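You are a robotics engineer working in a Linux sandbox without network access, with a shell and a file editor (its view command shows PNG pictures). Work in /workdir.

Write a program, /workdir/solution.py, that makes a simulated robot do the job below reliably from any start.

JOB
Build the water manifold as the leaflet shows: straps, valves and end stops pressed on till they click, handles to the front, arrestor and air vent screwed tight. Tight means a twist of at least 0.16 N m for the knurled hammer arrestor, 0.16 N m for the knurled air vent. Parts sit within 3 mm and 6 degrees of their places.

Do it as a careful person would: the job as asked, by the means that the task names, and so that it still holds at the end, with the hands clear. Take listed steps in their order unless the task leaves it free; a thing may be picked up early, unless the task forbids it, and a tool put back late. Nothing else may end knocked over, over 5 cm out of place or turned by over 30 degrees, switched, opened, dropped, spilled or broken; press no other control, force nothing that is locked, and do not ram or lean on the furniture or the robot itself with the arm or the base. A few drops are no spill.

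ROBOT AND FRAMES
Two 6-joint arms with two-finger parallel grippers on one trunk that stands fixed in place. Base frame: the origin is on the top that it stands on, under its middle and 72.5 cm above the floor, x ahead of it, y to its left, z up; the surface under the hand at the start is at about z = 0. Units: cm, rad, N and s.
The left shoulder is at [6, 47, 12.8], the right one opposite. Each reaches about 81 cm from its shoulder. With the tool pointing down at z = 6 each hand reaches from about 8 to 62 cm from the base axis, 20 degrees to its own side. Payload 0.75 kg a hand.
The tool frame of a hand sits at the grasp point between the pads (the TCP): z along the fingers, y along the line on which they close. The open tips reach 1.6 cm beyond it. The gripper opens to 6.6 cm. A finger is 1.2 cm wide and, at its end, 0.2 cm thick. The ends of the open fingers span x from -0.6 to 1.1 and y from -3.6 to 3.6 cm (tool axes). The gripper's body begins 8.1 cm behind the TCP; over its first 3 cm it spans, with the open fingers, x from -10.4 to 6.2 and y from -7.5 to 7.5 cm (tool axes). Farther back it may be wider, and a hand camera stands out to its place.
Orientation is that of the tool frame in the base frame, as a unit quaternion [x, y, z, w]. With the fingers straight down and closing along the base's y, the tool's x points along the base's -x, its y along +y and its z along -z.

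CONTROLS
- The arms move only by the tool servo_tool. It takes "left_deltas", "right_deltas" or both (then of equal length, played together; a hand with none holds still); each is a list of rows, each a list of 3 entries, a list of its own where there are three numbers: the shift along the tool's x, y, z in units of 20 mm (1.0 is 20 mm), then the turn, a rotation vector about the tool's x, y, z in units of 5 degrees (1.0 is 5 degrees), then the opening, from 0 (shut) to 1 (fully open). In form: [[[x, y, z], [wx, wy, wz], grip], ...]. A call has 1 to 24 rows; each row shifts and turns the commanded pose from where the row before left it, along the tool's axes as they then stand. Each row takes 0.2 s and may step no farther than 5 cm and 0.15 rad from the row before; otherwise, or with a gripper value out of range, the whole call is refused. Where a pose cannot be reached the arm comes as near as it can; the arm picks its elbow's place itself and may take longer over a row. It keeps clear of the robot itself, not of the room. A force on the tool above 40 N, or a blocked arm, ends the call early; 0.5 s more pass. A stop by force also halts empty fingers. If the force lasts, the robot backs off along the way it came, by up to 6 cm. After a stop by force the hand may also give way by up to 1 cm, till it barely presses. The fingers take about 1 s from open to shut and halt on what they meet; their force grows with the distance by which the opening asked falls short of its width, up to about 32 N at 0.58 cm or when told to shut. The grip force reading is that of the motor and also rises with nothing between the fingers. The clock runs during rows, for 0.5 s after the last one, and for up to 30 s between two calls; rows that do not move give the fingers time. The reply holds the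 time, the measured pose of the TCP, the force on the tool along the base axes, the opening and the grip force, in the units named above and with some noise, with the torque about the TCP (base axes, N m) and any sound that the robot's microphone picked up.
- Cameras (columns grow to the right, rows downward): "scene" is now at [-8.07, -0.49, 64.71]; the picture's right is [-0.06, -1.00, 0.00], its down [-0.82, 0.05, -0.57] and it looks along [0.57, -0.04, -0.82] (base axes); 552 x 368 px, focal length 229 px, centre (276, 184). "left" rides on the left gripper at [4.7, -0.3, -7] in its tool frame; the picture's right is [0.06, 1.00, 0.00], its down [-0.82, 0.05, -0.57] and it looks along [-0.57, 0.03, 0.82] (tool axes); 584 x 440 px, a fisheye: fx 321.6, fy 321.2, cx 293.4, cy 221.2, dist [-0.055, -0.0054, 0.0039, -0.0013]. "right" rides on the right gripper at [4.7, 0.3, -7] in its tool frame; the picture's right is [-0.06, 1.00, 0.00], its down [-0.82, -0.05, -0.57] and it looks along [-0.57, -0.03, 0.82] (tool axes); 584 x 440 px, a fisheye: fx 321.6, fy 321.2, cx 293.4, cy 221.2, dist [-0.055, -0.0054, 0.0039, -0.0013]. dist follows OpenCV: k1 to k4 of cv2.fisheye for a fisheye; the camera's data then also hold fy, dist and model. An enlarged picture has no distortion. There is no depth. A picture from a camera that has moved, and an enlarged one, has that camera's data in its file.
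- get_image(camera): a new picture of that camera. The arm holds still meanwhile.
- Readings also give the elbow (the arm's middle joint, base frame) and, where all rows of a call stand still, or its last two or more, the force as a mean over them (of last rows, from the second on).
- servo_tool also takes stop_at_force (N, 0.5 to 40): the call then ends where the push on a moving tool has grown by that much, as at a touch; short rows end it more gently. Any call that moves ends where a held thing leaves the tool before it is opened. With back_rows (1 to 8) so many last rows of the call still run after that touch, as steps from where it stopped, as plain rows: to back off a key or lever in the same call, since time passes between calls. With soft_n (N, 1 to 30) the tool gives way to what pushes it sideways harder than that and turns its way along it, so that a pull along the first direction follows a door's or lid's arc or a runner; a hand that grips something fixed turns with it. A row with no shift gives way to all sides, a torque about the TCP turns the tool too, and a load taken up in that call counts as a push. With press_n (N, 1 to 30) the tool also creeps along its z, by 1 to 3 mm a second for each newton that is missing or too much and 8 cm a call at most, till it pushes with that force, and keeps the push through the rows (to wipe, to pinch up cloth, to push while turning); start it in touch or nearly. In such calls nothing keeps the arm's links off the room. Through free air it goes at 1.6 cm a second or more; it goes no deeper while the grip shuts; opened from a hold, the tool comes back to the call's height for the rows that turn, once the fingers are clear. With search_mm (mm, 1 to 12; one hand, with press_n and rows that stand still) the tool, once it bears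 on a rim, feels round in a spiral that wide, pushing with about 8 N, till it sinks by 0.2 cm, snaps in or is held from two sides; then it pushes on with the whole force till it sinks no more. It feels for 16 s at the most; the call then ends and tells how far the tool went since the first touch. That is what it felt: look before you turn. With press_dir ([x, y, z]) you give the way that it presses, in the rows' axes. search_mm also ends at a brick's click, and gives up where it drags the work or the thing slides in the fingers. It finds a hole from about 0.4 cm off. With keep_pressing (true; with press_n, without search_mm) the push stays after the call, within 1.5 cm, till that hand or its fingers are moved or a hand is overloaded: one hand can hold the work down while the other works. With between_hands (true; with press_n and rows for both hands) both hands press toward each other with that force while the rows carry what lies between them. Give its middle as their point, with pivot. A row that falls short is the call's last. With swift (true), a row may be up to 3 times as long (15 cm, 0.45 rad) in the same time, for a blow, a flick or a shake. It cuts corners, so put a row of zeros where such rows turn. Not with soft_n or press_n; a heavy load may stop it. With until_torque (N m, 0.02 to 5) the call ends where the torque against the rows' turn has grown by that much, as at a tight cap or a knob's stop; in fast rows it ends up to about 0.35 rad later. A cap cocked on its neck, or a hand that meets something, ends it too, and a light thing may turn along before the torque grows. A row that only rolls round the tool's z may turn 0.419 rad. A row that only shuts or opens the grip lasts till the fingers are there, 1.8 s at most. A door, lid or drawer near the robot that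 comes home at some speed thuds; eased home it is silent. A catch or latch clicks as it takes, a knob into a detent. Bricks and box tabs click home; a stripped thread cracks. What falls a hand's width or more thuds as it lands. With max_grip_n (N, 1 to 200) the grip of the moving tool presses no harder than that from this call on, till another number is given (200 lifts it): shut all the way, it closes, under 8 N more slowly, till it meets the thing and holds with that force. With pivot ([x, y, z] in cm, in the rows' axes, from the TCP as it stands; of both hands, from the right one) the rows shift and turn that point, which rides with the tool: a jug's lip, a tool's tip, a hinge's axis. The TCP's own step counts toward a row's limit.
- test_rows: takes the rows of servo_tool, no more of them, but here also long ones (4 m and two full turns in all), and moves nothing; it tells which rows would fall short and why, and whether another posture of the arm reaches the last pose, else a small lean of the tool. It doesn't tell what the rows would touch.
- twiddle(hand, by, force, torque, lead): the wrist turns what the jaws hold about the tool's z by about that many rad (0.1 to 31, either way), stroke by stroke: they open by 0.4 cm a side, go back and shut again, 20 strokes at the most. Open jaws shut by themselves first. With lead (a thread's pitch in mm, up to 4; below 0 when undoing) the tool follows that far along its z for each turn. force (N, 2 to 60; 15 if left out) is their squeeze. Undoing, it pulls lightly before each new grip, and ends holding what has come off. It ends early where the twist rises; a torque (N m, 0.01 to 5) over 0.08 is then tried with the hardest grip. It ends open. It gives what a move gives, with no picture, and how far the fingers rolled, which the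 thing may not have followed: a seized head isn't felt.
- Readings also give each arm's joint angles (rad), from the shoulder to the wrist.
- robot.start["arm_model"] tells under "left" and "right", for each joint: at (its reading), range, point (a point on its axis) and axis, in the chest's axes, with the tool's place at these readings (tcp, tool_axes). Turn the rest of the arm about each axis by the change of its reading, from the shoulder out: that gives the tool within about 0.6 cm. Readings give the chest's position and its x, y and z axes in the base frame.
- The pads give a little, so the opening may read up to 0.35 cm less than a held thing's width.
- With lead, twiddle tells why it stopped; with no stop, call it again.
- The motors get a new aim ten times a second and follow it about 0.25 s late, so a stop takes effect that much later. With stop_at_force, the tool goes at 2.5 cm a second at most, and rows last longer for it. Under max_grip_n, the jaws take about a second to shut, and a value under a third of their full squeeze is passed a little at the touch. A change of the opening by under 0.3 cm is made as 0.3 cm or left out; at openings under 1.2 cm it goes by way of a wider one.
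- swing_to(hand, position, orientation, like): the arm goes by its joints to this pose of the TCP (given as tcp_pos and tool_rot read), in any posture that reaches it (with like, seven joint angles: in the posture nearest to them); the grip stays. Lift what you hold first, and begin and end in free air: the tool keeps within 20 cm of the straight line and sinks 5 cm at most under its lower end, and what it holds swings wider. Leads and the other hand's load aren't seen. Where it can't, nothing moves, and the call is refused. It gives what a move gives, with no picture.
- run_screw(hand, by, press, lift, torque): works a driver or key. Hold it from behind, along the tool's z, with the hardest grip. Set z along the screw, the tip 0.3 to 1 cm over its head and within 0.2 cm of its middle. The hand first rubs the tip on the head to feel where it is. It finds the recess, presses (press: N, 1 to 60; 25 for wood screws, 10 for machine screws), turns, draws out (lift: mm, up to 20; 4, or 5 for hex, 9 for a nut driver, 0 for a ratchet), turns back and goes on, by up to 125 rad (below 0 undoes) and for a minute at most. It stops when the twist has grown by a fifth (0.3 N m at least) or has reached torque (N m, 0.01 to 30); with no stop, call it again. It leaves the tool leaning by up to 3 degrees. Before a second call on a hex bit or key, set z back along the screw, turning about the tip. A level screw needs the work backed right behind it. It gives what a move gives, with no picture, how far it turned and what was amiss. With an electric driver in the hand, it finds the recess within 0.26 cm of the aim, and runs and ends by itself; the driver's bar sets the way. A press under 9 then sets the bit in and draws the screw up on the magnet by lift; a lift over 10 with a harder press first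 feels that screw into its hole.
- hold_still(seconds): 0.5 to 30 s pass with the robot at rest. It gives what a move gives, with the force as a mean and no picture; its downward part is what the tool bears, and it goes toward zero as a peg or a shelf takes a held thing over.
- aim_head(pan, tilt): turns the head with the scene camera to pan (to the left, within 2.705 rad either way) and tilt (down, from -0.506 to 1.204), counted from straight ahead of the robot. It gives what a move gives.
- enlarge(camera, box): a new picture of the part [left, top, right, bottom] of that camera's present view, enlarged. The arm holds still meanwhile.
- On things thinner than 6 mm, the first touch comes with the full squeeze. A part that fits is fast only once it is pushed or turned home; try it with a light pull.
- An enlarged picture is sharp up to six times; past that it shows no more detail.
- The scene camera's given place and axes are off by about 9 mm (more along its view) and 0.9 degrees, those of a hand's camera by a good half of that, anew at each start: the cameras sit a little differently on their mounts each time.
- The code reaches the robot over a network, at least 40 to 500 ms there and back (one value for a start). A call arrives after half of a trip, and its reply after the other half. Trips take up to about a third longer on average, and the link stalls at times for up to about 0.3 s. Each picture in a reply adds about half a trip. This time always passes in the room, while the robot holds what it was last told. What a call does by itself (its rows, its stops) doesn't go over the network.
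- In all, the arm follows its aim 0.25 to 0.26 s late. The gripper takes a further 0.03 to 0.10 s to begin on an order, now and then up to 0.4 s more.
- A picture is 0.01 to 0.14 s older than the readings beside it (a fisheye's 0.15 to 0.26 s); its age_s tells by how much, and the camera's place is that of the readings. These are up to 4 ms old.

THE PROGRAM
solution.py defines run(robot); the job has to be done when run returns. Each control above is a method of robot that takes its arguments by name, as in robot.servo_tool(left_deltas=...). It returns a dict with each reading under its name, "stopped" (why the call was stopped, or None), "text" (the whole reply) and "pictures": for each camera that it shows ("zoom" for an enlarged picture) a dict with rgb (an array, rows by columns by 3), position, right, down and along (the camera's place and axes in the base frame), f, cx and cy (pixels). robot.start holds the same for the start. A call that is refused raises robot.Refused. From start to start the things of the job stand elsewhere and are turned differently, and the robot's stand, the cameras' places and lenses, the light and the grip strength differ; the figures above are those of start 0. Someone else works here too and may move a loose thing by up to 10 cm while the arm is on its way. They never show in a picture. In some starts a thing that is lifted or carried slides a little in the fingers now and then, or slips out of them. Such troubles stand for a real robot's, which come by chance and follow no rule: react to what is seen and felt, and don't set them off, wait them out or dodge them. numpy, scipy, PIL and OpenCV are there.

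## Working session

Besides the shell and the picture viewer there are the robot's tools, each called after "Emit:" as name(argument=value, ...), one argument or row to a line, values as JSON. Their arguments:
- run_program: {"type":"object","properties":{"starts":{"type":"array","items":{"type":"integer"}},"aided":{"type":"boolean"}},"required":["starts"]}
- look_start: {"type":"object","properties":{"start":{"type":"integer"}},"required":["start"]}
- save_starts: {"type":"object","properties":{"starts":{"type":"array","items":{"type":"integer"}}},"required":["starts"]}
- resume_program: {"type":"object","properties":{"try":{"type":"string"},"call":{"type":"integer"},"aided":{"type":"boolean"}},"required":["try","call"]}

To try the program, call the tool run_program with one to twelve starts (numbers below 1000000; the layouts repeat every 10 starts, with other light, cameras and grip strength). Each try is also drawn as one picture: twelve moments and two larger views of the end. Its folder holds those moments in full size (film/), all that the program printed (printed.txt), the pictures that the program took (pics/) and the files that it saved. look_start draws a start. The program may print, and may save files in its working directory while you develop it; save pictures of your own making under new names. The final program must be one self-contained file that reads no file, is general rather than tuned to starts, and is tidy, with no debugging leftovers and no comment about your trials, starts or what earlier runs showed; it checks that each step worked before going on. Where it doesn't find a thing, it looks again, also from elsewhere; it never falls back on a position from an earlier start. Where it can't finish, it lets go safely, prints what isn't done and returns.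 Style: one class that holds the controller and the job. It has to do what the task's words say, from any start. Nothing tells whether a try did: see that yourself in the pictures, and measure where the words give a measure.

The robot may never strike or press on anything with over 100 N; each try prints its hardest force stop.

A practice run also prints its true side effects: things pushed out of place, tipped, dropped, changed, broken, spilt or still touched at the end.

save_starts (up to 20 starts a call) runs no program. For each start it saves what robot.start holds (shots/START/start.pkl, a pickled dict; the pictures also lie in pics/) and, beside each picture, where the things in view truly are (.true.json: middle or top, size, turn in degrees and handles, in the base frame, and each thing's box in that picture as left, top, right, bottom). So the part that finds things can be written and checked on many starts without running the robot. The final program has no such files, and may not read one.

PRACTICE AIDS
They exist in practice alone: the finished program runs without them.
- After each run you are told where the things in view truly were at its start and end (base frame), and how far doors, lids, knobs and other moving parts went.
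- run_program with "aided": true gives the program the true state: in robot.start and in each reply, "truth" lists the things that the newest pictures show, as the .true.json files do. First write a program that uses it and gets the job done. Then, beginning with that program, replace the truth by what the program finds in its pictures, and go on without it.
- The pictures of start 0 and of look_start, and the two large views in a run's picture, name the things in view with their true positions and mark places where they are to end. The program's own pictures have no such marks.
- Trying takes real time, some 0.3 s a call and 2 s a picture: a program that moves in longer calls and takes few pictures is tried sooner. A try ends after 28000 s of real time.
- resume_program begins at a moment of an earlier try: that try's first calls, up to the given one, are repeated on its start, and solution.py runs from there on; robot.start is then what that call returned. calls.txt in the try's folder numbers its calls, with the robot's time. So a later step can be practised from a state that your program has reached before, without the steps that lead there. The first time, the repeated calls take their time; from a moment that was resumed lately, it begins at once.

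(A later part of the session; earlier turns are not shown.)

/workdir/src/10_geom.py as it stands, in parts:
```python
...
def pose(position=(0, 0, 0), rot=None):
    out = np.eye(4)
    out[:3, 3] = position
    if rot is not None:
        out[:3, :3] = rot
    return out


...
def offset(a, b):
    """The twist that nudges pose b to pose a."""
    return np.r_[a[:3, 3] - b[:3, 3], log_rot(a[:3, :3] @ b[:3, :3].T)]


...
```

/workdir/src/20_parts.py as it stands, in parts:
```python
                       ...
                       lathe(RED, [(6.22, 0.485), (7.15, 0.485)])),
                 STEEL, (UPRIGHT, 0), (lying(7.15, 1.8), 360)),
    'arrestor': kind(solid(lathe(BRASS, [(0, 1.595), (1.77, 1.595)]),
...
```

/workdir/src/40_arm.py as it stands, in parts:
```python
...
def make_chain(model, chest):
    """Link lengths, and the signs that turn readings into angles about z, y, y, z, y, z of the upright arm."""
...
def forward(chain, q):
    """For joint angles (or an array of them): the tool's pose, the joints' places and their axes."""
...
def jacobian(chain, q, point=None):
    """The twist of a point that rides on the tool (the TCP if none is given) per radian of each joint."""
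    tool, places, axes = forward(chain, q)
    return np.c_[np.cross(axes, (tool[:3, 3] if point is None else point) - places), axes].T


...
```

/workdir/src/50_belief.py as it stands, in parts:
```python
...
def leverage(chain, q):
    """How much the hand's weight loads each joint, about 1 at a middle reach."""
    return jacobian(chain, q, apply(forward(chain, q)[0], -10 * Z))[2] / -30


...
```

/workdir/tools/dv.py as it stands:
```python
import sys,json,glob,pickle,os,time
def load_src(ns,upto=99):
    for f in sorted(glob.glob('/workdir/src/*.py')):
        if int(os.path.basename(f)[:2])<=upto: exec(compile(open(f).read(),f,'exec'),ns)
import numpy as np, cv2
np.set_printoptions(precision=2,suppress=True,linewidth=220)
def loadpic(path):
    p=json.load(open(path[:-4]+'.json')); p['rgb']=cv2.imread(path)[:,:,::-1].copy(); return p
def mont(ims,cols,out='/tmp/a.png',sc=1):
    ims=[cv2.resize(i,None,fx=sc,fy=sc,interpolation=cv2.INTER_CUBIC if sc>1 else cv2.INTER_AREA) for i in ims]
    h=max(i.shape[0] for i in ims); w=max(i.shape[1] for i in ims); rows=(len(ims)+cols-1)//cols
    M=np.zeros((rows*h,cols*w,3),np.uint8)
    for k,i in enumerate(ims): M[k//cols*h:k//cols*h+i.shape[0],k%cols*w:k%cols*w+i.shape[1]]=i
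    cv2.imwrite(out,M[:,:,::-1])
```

```bash
cd /workdir && sed -i "s/                 STEEL, (UPRIGHT, 0), (lying(7.15, 1.8), 360)),/                 BRASS, (UPRIGHT, 0), (lying(7.15, 1.8), 360)),/" src/20_parts.py && (python3 /tmp/s2.py 10 11 12 13 14 > /tmp/o1.txt & python3 /tmp/s2.py 15 16 17 18 19 > /tmp/o2.txt; wait; cat /tmp/o1.txt /tmp/o2.txt)
```

```text
10
  t 25.2 cam [ 0.37 -0.08 -1.02  0.5   0.19 -0.09]
   rack [47.4 30.7] 90  g 34.6 fit 0.61 q 0.78;   leaflet [56.3  0.8] -92  g 327.5 fit 0.65 q 0.76;   vent [ 40.6 -31.6] 0  g 2.7 fit 0.75 q 0.84;23
11
  t 27.0 cam [-0.1   0.08  0.74  0.1   0.73  0.14]
   blue bar [46.6 -0.5] -89  g 66.5 fit 0.88 q 0.69;   red bar [41.4 -6. ] -90  g 72.9 fit 0.91 q 0.64;   rack [42.4 22.9] 94  g 28.1 fit 0.59 q 0.78;   leaflet [ 52.9 -10.1] -88  g 534.3 fit 0.9 q 0.76;   blue valve [14.6 24.9] 138 LYING g 10.3 fit 0.82 q 0.72;   vent [ 42.6 -44.4] -107 LYING g 4.4 fit 0.79 q 0.78;23
12
  t 28.9 cam [-0.18  0.29  0.65 -0.95  0.8   0.36]
   rack [45.3 26. ] 85  g 40.0 fit 0.7 q 0.79;   leaflet [51.7 -8.4] -92  g 324.8 fit 0.63 q 0.73;   blue valve [ 7.7 19.2] 106 LYING g 10.3 fit 0.82 q 0.73;   strap [  5.9 -14.5] 0 LYING g 11.7 fit 0.8 q 0.67;   vent [ 36.7 -28.5] 0  g 1.4 fit 0.67 q 0.76;23
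13
  t 36.8 cam [ 0.36  0.3  -1.99 -0.48 -0.27  0.21]
   board [27.7 -5. ] -91  g 213.8 fit 0.72 q 0.74;   red bar [40.4 -3.3] -93  g 68.6 fit 0.84 q 0.66;   rack [48.4 24. ] 91  g 28.8 fit 0.57 q 0.78;   leaflet [52.9 -4.6] -89  g 268.1 fit 0.61 q 0.74;   blue valve [10.2 17. ] 152 LYING g 10.4 fit 0.81 q 0.76;   vent [ 49.8 -34.9] 0  g 3.1 fit 0.83 q 0.84;23
14
  t 35.7 cam [-0.24  0.06 -0.22 -0.15 -0.3  -0.03]
   rack [41.6 21.8] 87  g 32.3 fit 0.59 q 0.77;   leaflet [52.5  0.1] -95  g 258.5 fit 0.61 q 0.61;   blue valve [12.7 20. ] 163 LYING g 10.2 fit 0.8 q 0.77;   vent [ 42.8 -37. ] 0  g 2.2 fit 0.78 q 0.82;23
15
  t 32.0 cam [-0.37  0.34  0.11 -1.08 -0.28  0.37]
   blue bar [50.  -2.7] -90  g 58.2 fit 0.77 q 0.67;   red bar [44.6  1.7] -90  g 70.9 fit 0.85 q 0.62;   rack [48.5 30.5] 84  g 33.4 fit 0.52 q 0.72;   leaflet [56.3  0.4] -88  g 220.4 fit 0.61 q 0.71;   end stop [ 25.8 -20.5] 0  g 2.8 fit 0.73 q 0.76;   strap [29. 40.] 116  g 1.0 fit 1.0 q 0.67;22
16
  t 21.7 cam [-0.74 -0.06  0.97  0.83 -1.03 -0.13]
   rack [44.3 25.5] 94  g 23.6 fit 0.51 q 0.78;   leaflet [53.1 -5. ] -89  g 241.7 fit 0.67 q 0.73;   blue valve [18.5 17.4] 124 LYING g 9.7 fit 0.83 q 0.81;   red valve [ 20.5 -28.5] -126  g 4.0 fit 0.73 q 0.83;   vent [ 40.7 -34.5] 0  g 3.1 fit 0.88 q 0.84;23
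17
  t 27.3 cam [-0.85 -0.05  1.55  0.16 -0.48 -0.15]
   rack [30.9 20. ] 97  g 31.9 fit 0.64 q 0.79;   leaflet [42.7 -5. ] -87  g 277.2 fit 0.8 q 0.74;   arrestor [ 33.9 -25.4] 79 LYING g 18.1 fit 0.83 q 0.72;   vent [ 32.2 -39.7] 0  g 2.5 fit 0.75 q 0.82;23
18
  t 30.9 cam [ 0.17  0.14 -0.18 -0.67  0.33  0.14]
   blue bar [45.8 -4. ] -88  g 74.8 fit 0.92 q 0.69;   red bar [39.8 -5.7] -87  g 59.6 fit 0.74 q 0.67;   rack [39.  23.8] 91  g 29.3 fit 0.55 q 0.75;   leaflet [51.  -3.4] -90  g 314.0 fit 0.64 q 0.75;   blue valve [5.8 8.5] 91 LYING g 8.6 fit 0.71 q 0.66;   vent [ 47.7 -29.3] 0  g 1.9 fit 0.77 q 0.85;23
19
  t 32.6 cam [-0.52 -0.18  1.22  1.05  0.43 -0.2 ]
   red bar [28.8 -5.5] -89  g 67.9 fit 0.91 q 0.7;   rack [29.3 21.7] 87  g 37.0 fit 0.62 q 0.75;   leaflet [40.8 -5.5] -92  g 249.2 fit 0.72 q 0.75;   blue valve [ 5.7 32.8] 48 LYING g 11.6 fit 0.73 q 0.64;   vent [ 36.4 -31.3] 0  g 1.8 fit 0.72 q 0.85;   blue valve [ 65.6 -42.3] 57  g 5.2 fit 0.62 q 0.52;23
```

```bash
cd /workdir && cat > /tmp/k1.py <<'E'
import sys; sys.path.insert(0,'/workdir/tools')
from dv import *
load_src(globals(),50)
np.set_printoptions(precision=3)
for k in (10,11,12):
    D=pickle.load(open(f'runs/009_start{k}/log.pkl','rb')); L=D['log']
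    if k==10: print(L[5]['r']); print({a:b for a,b in L[5]['pic'].items() if a!='rgb'})
    for h in('left','right'):
        ch=make_chain(D['model'][h],np.array([0,0,12.8]))
        if k==10: print(ch)
        for l in L[4:]:
            r=l['r']; q=np.array(r[h+'_joint angles'])[JOINTS]*ch.sign
            print(offset(forward(ch,q)[0],pose(r[h+'_tcp_pos'],Rotation.from_quat(r[h+'_tool_rot']).as_matrix()))[:3],end=' ')
        print()
E
python3 /tmp/k1.py; cat runs/008_start0/calls.txt | head -8; ls runs/008_start0
```

```text
{'stopped': None, 't': 7.0, 'left_tcp_pos': [21.98, 14.41, 21.29], 'left_tool_rot': [0.423, 0.906, 0.006, -0.009], 'left_wrist_force': [-0.4, 3.3, -0.9], 'left_ft_torque': [0.04, 0.01, -0.05], 'left_width': 6.6, 'left_gripper_force': 0.1, 'left_joint angles': [1.114, 0.028, 0.0, 1.588, 0.002, 1.55, 0.239], 'left_elbow': [9.0, 40.9, 42.61], 'right_tcp_pos': [32.22, -49.88, 28.1], 'right_tool_rot': [-0.003, 1.0, 0.002, -0.009], 'right_wrist_force': [-1.8, 0.5, -1.3], 'right_ft_torque': [-0.01, -0.03, -0.02], 'right_width': 6.6, 'right_gripper_force': 0.2, 'right_joint angles': [-0.112, -0.29, 0.0, 1.7, 0.002, 1.751, -0.119], 'right_elbow': [3.19, -46.7, 43.29], 'chest position': [0.01, 0.03, 12.78], 'chest axes': [[1.0, 0.0, 0.0], [0.0, 1.0, 0.0], [0.0, 0.0, 1.0]], 'head pan, tilt': [0.002, 1.052], 'truth': [{'name': 'blue manifold bar', 'centre': [51.1, -7.0, 2.4], 'size': [32.0, 2.6, 4.8], 'yaw': -90.0, 'tilt': 0, 'foot_top_z': [0.0, 4.8]}, {'name': 'blue pex pipe', 'centre': [43.0, 32.7, 4.9], 'size': [1.6, 1.6, 9.0], 'yaw': -90.0, 'tilt': 0, 'foot_top_z': [0.4, 9.4]}, {'name': 'blue pex pipe', 'centre': [48.0, 32.7, 4.9], 'size': [1.6, 1.6, 9.0], 'yaw': -90.0, 'tilt': 0, 'foot_top_z': [0.4, 9.4]}, {'name': 'blue pex pipe', 'centre': [53.0, 32.8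, 4.9], 'size': [1.6, 1.6, 9.0], 'yaw': -90.0, 'tilt': 0, 'foot_top_z': [0.4, 9.4]}, {'name': 'blue pex pipe', 'centre': [43.0, 27.7, 4.9], 'size': [1.6, 1.6, 9.0], 'yaw': -90.0, 'tilt': 0, 'foot_top_z': [0.4, 9.4]}, {'name': 'red manifold bar', 'centre': [44.5, 1.5, 2.4], 'size': [32.0, 2.6, 4.8], 'yaw': -87.0, 'tilt': 0, 'foot_top_z': [0.0, 4.8]}, {'name': 'red pex pipe', 'centre': [48.0, 27.7, 4.9], 'size': [1.6, 1.6, 9.0], 'yaw': -90.0, 'tilt': 0, 'foot_top_z': [0.4, 9.4]}, {'name': 'red pex pipe', 'centre': [53.0, 27.8, 4.9], 'size': [1.6, 1.6, 9.0], 'yaw': -90.0, 'tilt': 0, 'foot_top_z': [0.4, 9.4]}, {'name': 'blue shut-off valve', 'centre': [19.9, 21.1, 3.1], 'size': [2.7, 4.0, 6.2], 'yaw': -82.0, 'tilt': 0, 'foot_top_z': [0.0, 6.2]}, {'name': 'blue shut-off valve', 'centre': [25.6, 27.8, 3.1], 'size': [2.7, 4.0, 6.2], 'yaw': -75.0, 'tilt': 0, 'foot_top_z': [0.0, 6.2]}, {'name': 'blue shut-off valve', 'centre': [16.6, 26.7, 3.1], 'size': [2.7, 4.0, 6.2], 'yaw': -68.0, 'tilt': 0, 'foot_top_z': [0.0, 6.2]}, {'name': 'blue shut-off valve', 'centre': [32.9, 25.1, 3.1], 'size': [2.7, 4.0, 6.2], 'yaw': -98.0, 'tilt': 0, 'foot_top_z': [0.0, 6.2]}, {'name': 'knurled hammer arrestor', 'centre': [41.7, -25.2, 5.4], 'size': [3.2, 3.2, 10.7], 'yaw': -74.0, 'tilt': 0, 'foot_top_z': [0.0, 10.7]}, {'name': 'red shut-off valve', 'centre': [17.1, -17.0, 3.1], 'size': [2.7, 4.0, 6.2], 'yaw': -81.0, 'tilt': 0, 'foot_top_z': [0.0, 6.2]}, {'name': 'red shut-off valve', 'centre': [23.1, -31.4, 3.1], 'size': [2.7, 4.0, 6.2], 'yaw': -83.0, 'tilt': 0, 'foot_top_z': [0.0, 6.2]}, {'name': 'brass end stop', 'centre': [23.3, -24.1, 1.5], 'size': [2.7, 2.7, 3.0], 'yaw': -93.0, 'tilt': 0, 'foot_top_z': [0.0, 3.0]}]}
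{'position': array([18.79, 17.73, 28.39]), 'right': array([0.726, 0.688, 0.005]), 'down': array([ 0.57 , -0.605,  0.556]), 'along': array([ 0.386, -0.401, -0.831]), 'f': 330.1, 'cx': 295.0, 'cy': 335.7, 'age_s': 0.179}
namespace(sign=array([-1.,  1.,  1., -1.,  1., -1.]), shoulder=array([ 6. , 47. , 12.8]), upper=array([ 5.955, -0.   , 30.001]), fore=np.float64(30.001660856001088), hand=np.float64(19.974997543058187), limits=array([[-3.054,  3.054],
       [-1.815,  1.222],
       [ 0.035,  3.107],
       [-3.054,  3.054],
       [-1.833,  2.199],
       [-3.054,  3.054]]))
[-0.015  0.029  0.032] [-0.016  0.016  0.008] [-0.014  0.015  0.036] [ 0.002 -0.021  0.004] [-0.03  -0.023  0.025] 
namespace(sign=array([1., 1., 1., 1., 1., 1.]), shoulder=array([  6. , -47. ,  12.8]), upper=array([ 5.955,  0.   , 30.003]), fore=np.float64(30.000108150219404), hand=np.float64(19.97438742064582), limits=array([[-3.054,  3.054],
       [-1.815,  1.222],
       [ 0.035,  3.107],
       [-3.054,  3.054],
       [-1.833,  2.199],
       [-3.054,  3.054]]))
[-0.002  0.006  0.016] [-0.028 -0.026 -0.014] [-0.028  0.01   0.004] [ 0.023 -0.017 -0.001] [ 0.027 -0.016  0.003] 
[-0.021 -0.024  0.059] [ 0.016 -0.022  0.009] [-0.047  0.04   0.004] [ 0.018  0.013 -0.014] [0.001 0.003 0.046] 
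[-0.066  0.021 -0.004] [-0.016  0.035  0.063] [-0.021  0.043  0.052] [ 0.029 -0.056 -0.057] [-0.023  0.012  0.025] 
[ 0.014 -0.007  0.   ] [-0.055  0.014 -0.02 ] [0.016 0.02  0.006] [ 0.002 -0.018  0.011] [0.018 0.028 0.03 ] 
[-0.013 -0.    -0.016] [-0.001  0.019  0.024] [ 0.004 -0.027  0.043] [ 0.039  0.012 -0.022] [0.021 0.018 0.001] 
1 1.7 s swing_to
2 3.6 s swing_to
3 4.4 s servo_tool
4 5.2 s servo_tool
5 6.0 s servo_tool
6 6.8 s servo_tool
7 7.6 s servo_tool
8 8.4 s servo_tool
calls.txt
film
film.png
id.pkl
pics
printed.txt
solution.py
```

```bash
cd /workdir && python3 - <<'E'
import pickle
d=pickle.load(open('runs/008_start0/id.pkl','rb'))
print(type(d), len(d)); x=d[3] if isinstance(d,list) else list(d.items())[0]; print(str(x)[:1500])
E
cat runs/008_start0/solution.py | sed -n '48,100p'
```

```text
<class 'tuple'> 2

def apply(a, points):
    return np.asarray(points) @ a[:3, :3].T + a[:3, 3]


def nudged(a, twist):
    """Shifts a pose and turns it about its own origin, both along the outer axes."""
    return pose(a[:3, 3] + twist[:3], exp_rot(twist[3:]) @ a[:3, :3])


def offset(a, b):
    """The twist that nudges pose b to pose a."""
    return np.r_[a[:3, 3] - b[:3, 3], log_rot(a[:3, :3] @ b[:3, :3].T)]


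def lifted(a, height):
    return pose(Z * height) @ a


def aligning(a, b):
    """The shortest rotation that takes direction a to direction b."""
    axis = np.cross(a, b)
    return exp_rot(unit(axis) * math.atan2(np.linalg.norm(axis), a @ b))


def heading(v):
    return math.atan2(v[1], v[0])


def wrap(angle):
    return (angle + math.pi) % (2 * math.pi) - math.pi


# ---------------------------------------------------------------- solid models

TABLE, WOOD, STEEL, BLUE, RED, BRASS, COPPER, BLACK, WHITE, BORE, PAPER = range(11)
CORNERS = np.array(list(itertools.product((0, 1), repeat=3)))
BLOCK_EDGES = np.array([(a, a + bit) for bit in (1, 2, 4) for a in range(8) if not a & bit])
BLOCK_FACES = np.array([(0, 1, 3, 2), (4, 6, 7, 5), (0, 4, 5, 1), (2, 3, 7, 6), (0, 2, 6, 4), (1, 5, 7, 3)])


def block(material, xs, ys, zs, top=None):
    """A box, or with top = (xs, ys) a box that tapers from zs[0] to zs[1]."""
    spans = [(sorted(xs), sorted(ys)), tuple(map(sorted, top or (xs, ys)))]
    return [('block', material, [(spans[k][0][i], spans[k][1][j], zs[k]) for i, j, k in CORNERS])]


def lathe(material, profile, at=(0, 0, 0), axis=Z):
    """A solid of revolution through the (height, radius) pairs of the profile."""
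    return [('cone', material, [*(np.array(at) + axis * z0), *axis, z1 - z0, r0, r1])
            for (z0, r0), (z1, r1) in zip(profile, profile[1:])]

Traceback (most recent call last):
  File "<stdin>", line 3, in <module>
AttributeError: 'tuple' object has no attribute 'items'
```

```bash
cd /workdir && sed -n '/^def run/,$p' runs/008_start0/solution.py; python3 - <<'E'
import pickle
d=pickle.load(open('/workdir/runs/008_start0/id.pkl','rb'))
for x in d: print(type(x),len(x))
print(str(d[0][3] if isinstance(d[0],list) else d[1][3])[:900])
E
```

```text
def run(robot):
    s=robot.start; out=[]
    rng=np.random.default_rng(1)
    h='right'; ch=make_chain(s['arm_model'][h],np.array(s['chest position'])); print(ch)
    robot.swing_to(hand='left',position=[30,45,28],orientation=[0,1,0,0])
    D=np.diag([-1.,1,-1])
    def rec(r,tag,qc):
        out.append(dict(tag=tag,qc=qc.copy(),q=np.array(r[h+'_joint angles'])[JOINTS]*ch.sign,p=r[h+'_tcp_pos'],rot=r[h+'_tool_rot'],F=r[h+'_wrist_force'],T=r[h+'_ft_torque'],t=r['t']))
    def row(a,b):
        A=forward(ch,a)[0];B=forward(ch,b)[0]; d=inv(A)@B
        return [(d[:3,3]/2).tolist(),(log_rot(d[:3,:3])/(5*DEG)).tolist(),1]
    still=[[0,0,0],[0,0,0],1]
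    for P,R in (([33,-8,13],exp_rot(Z*1.57)@D),([25,-25,16],D),([32,4,16],exp_rot(Z*1.57)@exp_rot(-Y*0.5)@D)):
        T=pose(P,R); qc=inverse(ch,T); r=robot.swing_to(hand=h,position=P,orientation=Rotation.from_matrix(R).as_quat().tolist()); rec(r,'swing',qc)
        print(qc,out[-1]['q'])
        for sg,n,st in ((1,12,0.003),(-1,16,0.003),(1,16,0.003),(-1,4,0.012),(1,5,0.012)):
            for k in range(n):
                q2=qc+sg*st*np.array([1,1,-1,1,1,1]); r=robot.servo_tool(right_deltas=[row(qc,q2)]); qc=q2; rec(r,'step',qc)
        for k in range(3): r=robot.servo_tool(right_deltas=[still]*3); rec(r,'still',qc)
        for k in range(5):
            q0=qc+rng.normal(size=6)*0.02; rows=[row(qc,q0)]; a=q0
            for i,A in enumerate(np.linspace(0.035,0,15)):
                b=q0+A*(-1)**i*np.array([0.7,0.7,-0.9,1,1,1]); rows.append(row(a,b)); a=b
            r=robot.servo_tool(right_deltas=rows); qc=a; rec(r,'dither',qc)
    pickle.dump((ch,out),open('id.pkl','wb'))Traceback (most recent call last):
  File "<stdin>", line 3, in <module>
TypeError: object of type 'types.SimpleNamespace' has no len()
```

```bash
cd /workdir && cat > /tmp/k2.py <<'E'
import sys; sys.path.insert(0,'/workdir/tools')
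from dv import *
load_src(globals(),50)
np.set_printoptions(precision=1)
ch,out=pickle.load(open('runs/008_start0/id.pkl','rb'))
E_=[];TT=[]
for i,o in enumerate(out):
    J=jacobian(ch,o['q']); tau=J.T@np.r_[np.array(o['F'])/100,o['T']]
    E_.append(o['qc']-o['q']); TT.append(tau)
    if i<62 and (i%2==0 or i>44): print(o['tag'],(o['qc']-o['q'])*1e3,'tau*10',tau*10,o['F'])
E_=np.array(E_);TT=np.array(TT); n=len(out)//3
for s in range(3):
    sl=slice(s*n,s*n+n)
    print('lev',leverage(ch,out[s*n]['q'])*10)
    print([np.polyfit(E_[sl,j],TT[sl,j],1).round(2).tolist() for j in range(6)])
    print(E_[sl][:54].min(0)*1e3,E_[sl][:54].max(0)*1e3)
E
python3 /tmp/k2.py
```

```text
swing [ 5.3 -9.7  0.7  0.  -5.5 -5.7] tau*10 [-0.1 -7.4 -4.4 -0.1  0.3  0.5] [-0.1, 0.0, 1.6]
step [ 4.3 -6.7 -5.3  6.   0.5  0.3] tau*10 [ 2.6 -1.3  3.1  0.4  2.9 -0.5] [-1.3, -1.1, 0.2]
step [  1.3  -7.7 -11.3   5.   -0.5  -2.7] tau*10 [-2.1 -5.7  3.4 -1.5  5.5  0. ] [-1.2, -2.6, 1.2]
step [  2.3  -5.7 -15.3   8.    2.5  -0.7] tau*10 [ 3.2  5.5 12.6  0.9  7.3 -0.7] [-2.5, -2.8, -1.1]
step [  5.3  -7.7 -14.3   7.    1.5   2.3] tau*10 [ 1.   1.6  5.9  0.   3.9 -0.4] [-1.2, -1.6, -0.3]
step [  4.3  -7.7 -17.3   6.    0.5   3.3] tau*10 [-0.4  1.  11.5 -0.9  8.5 -0.4] [-2.3, -3.9, -0.2]
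step [  4.3  -6.7 -21.3   1.    2.5   3.3] tau*10 [ 1.7  4.7 14.2  0.1  9.  -0.4] [-2.7, -3.8, -0.9]
step [ -1.7 -12.7 -13.3  -3.    1.5  -2.7] tau*10 [-1.5 -1.7 -0.6 -0.1  0.1  0.3] [0.1, -0.3, 0.3]
step [ -3.7 -18.7  -7.3  -2.   -0.5  -6.7] tau*10 [ 5.3 -2.6 -5.9  2.6 -3.1  0.3] [0.0, 2.2, 0.6]
step [ -2.7 -24.7  -1.3  -5.   -4.5  -3.7] tau*10 [-1.1  1.6 -4.5  0.1 -4.5  0.6] [1.3, 1.8, -0.4]
step [ -5.7 -30.7  -2.3  -2.   -5.5  -4.7] tau*10 [ 2.   0.5 -0.7  1.3 -1.1  0.1] [-0.2, 0.5, -0.2]
step [ -4.7 -32.7  -3.3  -1.   -2.5  -3.7] tau*10 [  0.2   2.4 -10.6   0.3  -9.5  -0. ] [2.7, 4.1, -0.6]
step [ -4.7 -30.7  -6.3  -2.    1.5  -5.7] tau*10 [  6.4   0.  -12.2   3.3  -9.6   0.4] [1.6, 4.9, -0.1]
step [ -5.7 -32.7  -3.3   1.   -4.5  -4.7] tau*10 [ 0.9  3.3 -5.   0.8 -5.7  0.2] [1.4, 2.4, -0.8]
step [ -4.7 -33.7   0.7  -2.   -3.5  -5.7] tau*10 [  0.9  -0.7 -13.1   0.6 -10.3   0.5] [2.7, 4.3, 0.0]
step [  1.3 -27.7  -7.3   4.    2.5   2.3] tau*10 [  1.5   0.  -15.2   0.6 -12.   -0. ] [3.3, 5.2, -0.1]
step [  3.3 -21.7 -13.3   7.    1.5   6.3] tau*10 [-4.5  0.5 -3.6 -2.5 -2.9 -0.5] [1.8, 0.7, -0.1]
step [  2.3 -15.7 -12.3   4.   -2.5   3.3] tau*10 [-1.5  3.9  4.9 -1.2  1.6 -0.9] [-0.2, -1.2, -0.9]
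step [  5.3  -9.7 -16.3   5.   -0.5   6.3] tau*10 [ 4.2  2.1 10.6  1.3  7.7 -0.5] [-2.7, -2.6, -0.3]
step [  6.3  -8.7 -12.3   4.   -4.5   5.3] tau*10 [-2.9  3.8 14.7 -1.8  9.6 -0.5] [-2.2, -4.6, -0.8]
step [  5.3 -11.7 -13.3   3.   -2.5   5.3] tau*10 [-0.7  2.9 12.1 -0.8  8.  -0.5] [-2.1, -3.7, -0.6]
step [  4.3  -8.7 -13.3   4.   -5.5   6.3] tau*10 [ 5.3  6.5 16.8  1.7 10.2 -0.5] [-3.7, -3.9, -1.3]
step [  4.3  -6.7 -18.3   8.    2.5   5.3] tau*10 [-0.8  3.5  7.7 -0.1  4.8 -0.2] [-1.0, -2.0, -0.6]
step [ -3.7 -18.7  -6.3  -2.   -2.5  -1.7] tau*10 [ 1.6 -0.1 -8.3  1.  -6.5  0.3] [1.5, 3.1, 0.0]
step [ -3.7 -28.7  -2.3  -4.   -3.5  -2.7] tau*10 [ -0.2  -2.1 -11.2   0.4  -7.7   0.4] [2.2, 3.4, 0.4]
step [ -3.7 -28.7 -11.3  -2.    5.5  -5.7] tau*10 [ -0.   -2.2 -14.8   0.5 -10.4   0.6] [3.0, 4.6, 0.4]
step [ -2.7 -28.7 -11.3  -3.    5.5   1.3] tau*10 [  1.2   1.6 -12.1   1.  -10.2   0.3] [2.8, 4.5, -0.4]
step [  3.3 -16.7 -23.3   3.    5.5   1.3] tau*10 [ 1.6  4.2  8.4 -0.1  4.4 -0.3] [-1.6, -1.8, -0.9]
step [  5.3  -4.7 -27.3   3.    4.5   6.3] tau*10 [-4.   4.4 15.8 -2.3 10.1 -0.3] [-2.2, -4.9, -0.9]
step [  1.3  -4.7 -23.3   7.    4.5   2.3] tau*10 [-1.5  0.2  8.5 -1.1  6.6 -0.5] [-1.5, -3.1, 0.0]
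step [  1.3  -4.7 -25.3   8.    6.5   3.3] tau*10 [ 1.   5.6 14.1 -0.2  8.5 -0.7] [-2.4, -3.7, -1.1]
step [  2.3  -4.7 -23.3   6.    5.5   7.3] tau*10 [-4.9 -0.1 11.3 -2.9  9.  -0.2] [-1.5, -4.6, 0.1]
still [  2.3  -4.7 -23.3   6.    5.5   7.3] tau*10 [-1.5  3.7 12.9 -1.8  8.4 -0.6] [-1.9, -4.0, -0.7]
still [  2.3  -4.7 -23.3   6.    5.5   7.3] tau*10 [-2.1  1.1  9.9 -1.5  7.2 -0.6] [-1.5, -3.6, -0.2]
still [  2.3  -6.7 -21.3   6.    5.5   7.3] tau*10 [-1.4  3.6 12.3 -1.1  8.2 -0.3] [-1.8, -3.7, -0.6]
dither [  1.2 -16.2  -9.7   2.9  -4.4   4.2] tau*10 [-3.2  1.2  9.9 -1.4  7.3  0.1] [-1.4, -3.6, -0.1]
dither [  0.4 -20.6  -5.4  -0.2  -3.8   1.1] tau*10 [ 0.8  3.3  3.   0.2  0.3 -0.2] [-0.4, -0.4, -0.8]
dither [ -0.3 -23.9  -3.   -0.2  -6.    2.3] tau*10 [ 0.3  1.  -0.   0.4 -0.8  0.2] [0.0, 0.2, -0.3]
dither [  2.1 -20.  -11.9   1.3  -3.1   1.4] tau*10 [ 0.7  2.7  3.  -0.   1.2 -0.2] [-0.4, -0.4, -0.5]
dither [ -0.2 -22.8  -8.4   1.8  -5.8   3.7] tau*10 [-0.4  0.2 -1.4 -0.4 -1.1 -0.1] [0.5, 0.5, 0.0]
lev [-0.  15.8  9.8  0.  -0.  -0. ]
[[-10.84, 0.04], [9.03, 0.31], [-101.24, -0.87], [-16.64, 0.03], [18.71, 0.16], [-6.52, -0.0]]
[ -6.7 -33.7 -27.3  -5.   -6.5  -6.7] [ 7.3 -4.7  0.7  8.   6.5  7.3]
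lev [-0.   9.7  9.6 -0.  -0.1  0. ]
[[-10.85, -0.0], [10.28, 0.2], [-107.19, -0.93], [-22.48, -0.04], [41.34, 0.01], [-6.29, 0.02]]
[ -9.6 -22.  -20.7  -9.   -6.7  -7.6] [ 7.4  1.   2.3  5.   8.3 10.4]
lev [-0.  17.6 11.2 -0.8  1.2  0. ]
[[27.44, 0.0], [16.1, 0.54], [-108.46, -0.82], [-11.46, -0.01], [20.55, 0.33], [-5.88, -0.01]]
[ -7.6 -38.7 -25.1  -1.3 -12.6  -8. ] [ 8.4 -4.7  3.9  9.7  6.4  8. ]
```

```bash
cd /workdir && cat > tools/dv.py <<'E'
import sys,json,glob,pickle,os,time
def source(upto=99):
    return ''.join(open(f).read() for f in sorted(glob.glob('/workdir/src/*.py')) if int(os.path.basename(f)[:2])<=upto)
def load_src(ns,upto=99):
    s=source(upto); open('/tmp/all_src.py','w').write(s); exec(compile(s,'/tmp/all_src.py','exec'),ns)
import numpy as np, cv2
np.set_printoptions(precision=2,suppress=True,linewidth=220)
def loadpic(path):
    p=json.load(open(path[:-4]+'.json')); p['rgb']=cv2.imread(path)[:,:,::-1].copy(); return p
def mont(ims,cols,out='/tmp/a.png',sc=1):
    ims=[cv2.resize(i,None,fx=sc,fy=sc,interpolation=cv2.INTER_CUBIC if sc>1 else cv2.INTER_AREA) for i in ims]
    h=max(i.shape[0] for i in ims); w=max(i.shape[1] for i in ims); rows=(len(ims)+cols-1)//cols
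    M=np.zeros((rows*h,cols*w,3),np.uint8)
    for k,i in enumerate(ims): M[k//cols*h:k//cols*h+i.shape[0],k%cols*w:k%cols*w+i.shape[1]]=i
    cv2.imwrite(out,M[:,:,::-1])
E
cat > /tmp/k3.py <<'E'
import sys; sys.path.insert(0,'/workdir/tools')
from dv import *
load_src(globals(),50)
D=pickle.load(open(f'runs/009_start10/log.pkl','rb')); L=D['log']
for l in L: print(l['cam'],l['box'],{a:b for a,b in l['pic'].items() if a in('f','cx','cy')},l['pic']['rgb'].shape)
S=pickle.load(open('shots/0/start.pkl','rb')); print(S.keys()); print({a:b for a,b in S['pictures']['left'].items() if a!='rgb'})
E
python3 /tmp/k3.py; sed -n '/^def run/,$p' runs/009_start10/solution.py
```

```text
scene None {'f': 252.6, 'cx': 276.0, 'cy': 184.0} (368, 552, 3)
scene [98, 85, 278, 202] {'f': 774.7, 'cx': 545.9, 'cy': 308.2} (368, 552, 3)
scene [98, 198, 278, 314] {'f': 774.7, 'cx': 545.9, 'cy': -36.8} (368, 552, 3)
scene [274, 85, 453, 202] {'f': 779.0, 'cx': 6.2, 'cy': 308.9} (368, 552, 3)
scene [274, 198, 453, 314] {'f': 779.0, 'cx': 6.2, 'cy': -38.0} (368, 552, 3)
left [100, 20, 484, 380] {'f': 330.1, 'cx': 295.0, 'cy': 335.7} (584, 584, 3)
left [100, 20, 484, 380] {'f': 330.1, 'cx': 295.0, 'cy': 335.7} (584, 584, 3)
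right [100, 20, 484, 380] {'f': 330.1, 'cx': 295.0, 'cy': 335.7} (584, 584, 3)
right [100, 20, 484, 380] {'f': 330.1, 'cx': 295.0, 'cy': 335.7} (584, 584, 3)
dict_keys(['stopped', 'text', 't', 'left_tcp_pos', 'left_tool_rot', 'left_wrist_force', 'left_ft_torque', 'left_width', 'left_gripper_force', 'left_joint angles', 'left_elbow', 'right_tcp_pos', 'right_tool_rot', 'right_wrist_force', 'right_ft_torque', 'right_width', 'right_gripper_force', 'right_joint angles', 'right_elbow', 'chest position', 'chest axes', 'head pan, tilt', 'pictures', 'arm_model'])
{'position': array([28.79, 10.82, 28.59]), 'right': array([-0.06,  1.  ,  0.02]), 'down': array([0.82, 0.04, 0.56]), 'along': array([ 0.56,  0.05, -0.82]), 'f': 321.6, 'cx': 293.4, 'cy': 221.2, 'fy': 321.2, 'dist': array([-0.06, -0.01,  0.  , -0.  ]), 'model': 'fisheye', 'age_s': 0.206}
def run(robot):
    d=Dev(robot); s=robot.start
    def rows(side,tgt):
        p=np.array(s[side+'_tcp_pos']); e=np.array(tgt)-p; d.cmd[side]=(np.array(tgt,float),DOWN)
        return [[[-e[0]/24,e[1]/24,-e[2]/24],[0,0,0],1]]*12
    d.call('servo_tool',left_deltas=rows('left',[32,50,28]), right_deltas=rows('right',[32,-50,28]))
    d.call('aim_head',pan=0,tilt=1.05)
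    p=d.pic('scene'); truth=d.r.get('truth')
    def proj(X):
        e=np.array(X)-p['position']; z=e@p['along']
        return np.array([p['cx']+p['f']*(e@p['right'])/z,p['cy']+p['f']*(e@p['down'])/z])
    c=np.array([proj(X) for X in ([-6,40,0],[-6,-40,0],[58,45,10],[58,-45,10])]); lo=np.maximum(c.min(0),0); hi=np.minimum(c.max(0),(552,368)); m=(lo+hi)/2
    for xs in ((lo[0],m[0]+2),(m[0]-2,hi[0])):
        for ys in ((lo[1],m[1]+2),(m[1]-2,hi[1])):
            d.pic('scene',[int(xs[0]),int(ys[0]),int(xs[1]),int(ys[1])])
    for h,g in (('left',1),('right',-1)):
        d.note=lambda *a:None
        d.swing(h,[22,g*14,22],rz(-g*50)@DOWN)
        d.pic(h,[100,20,484,380])
        d.go(h,[24,g*26,14],grip=0.55,tail=3)
        d.pic(h,[100,20,484,380])
        d.swing(h,[32,g*50,28],DOWN)
    for l in d.log: l['pic']={k:v for k,v in l['pic'].items()}
    pickle.dump(dict(log=d.log,model=s['arm_model'],start={k:v for k,v in s.items() if k not in('pictures',)},pics={c:{k:v for k,v in q.items() if k!='rgb'} for c,q in s['pictures'].items()}),open('log.pkl','wb'))
```

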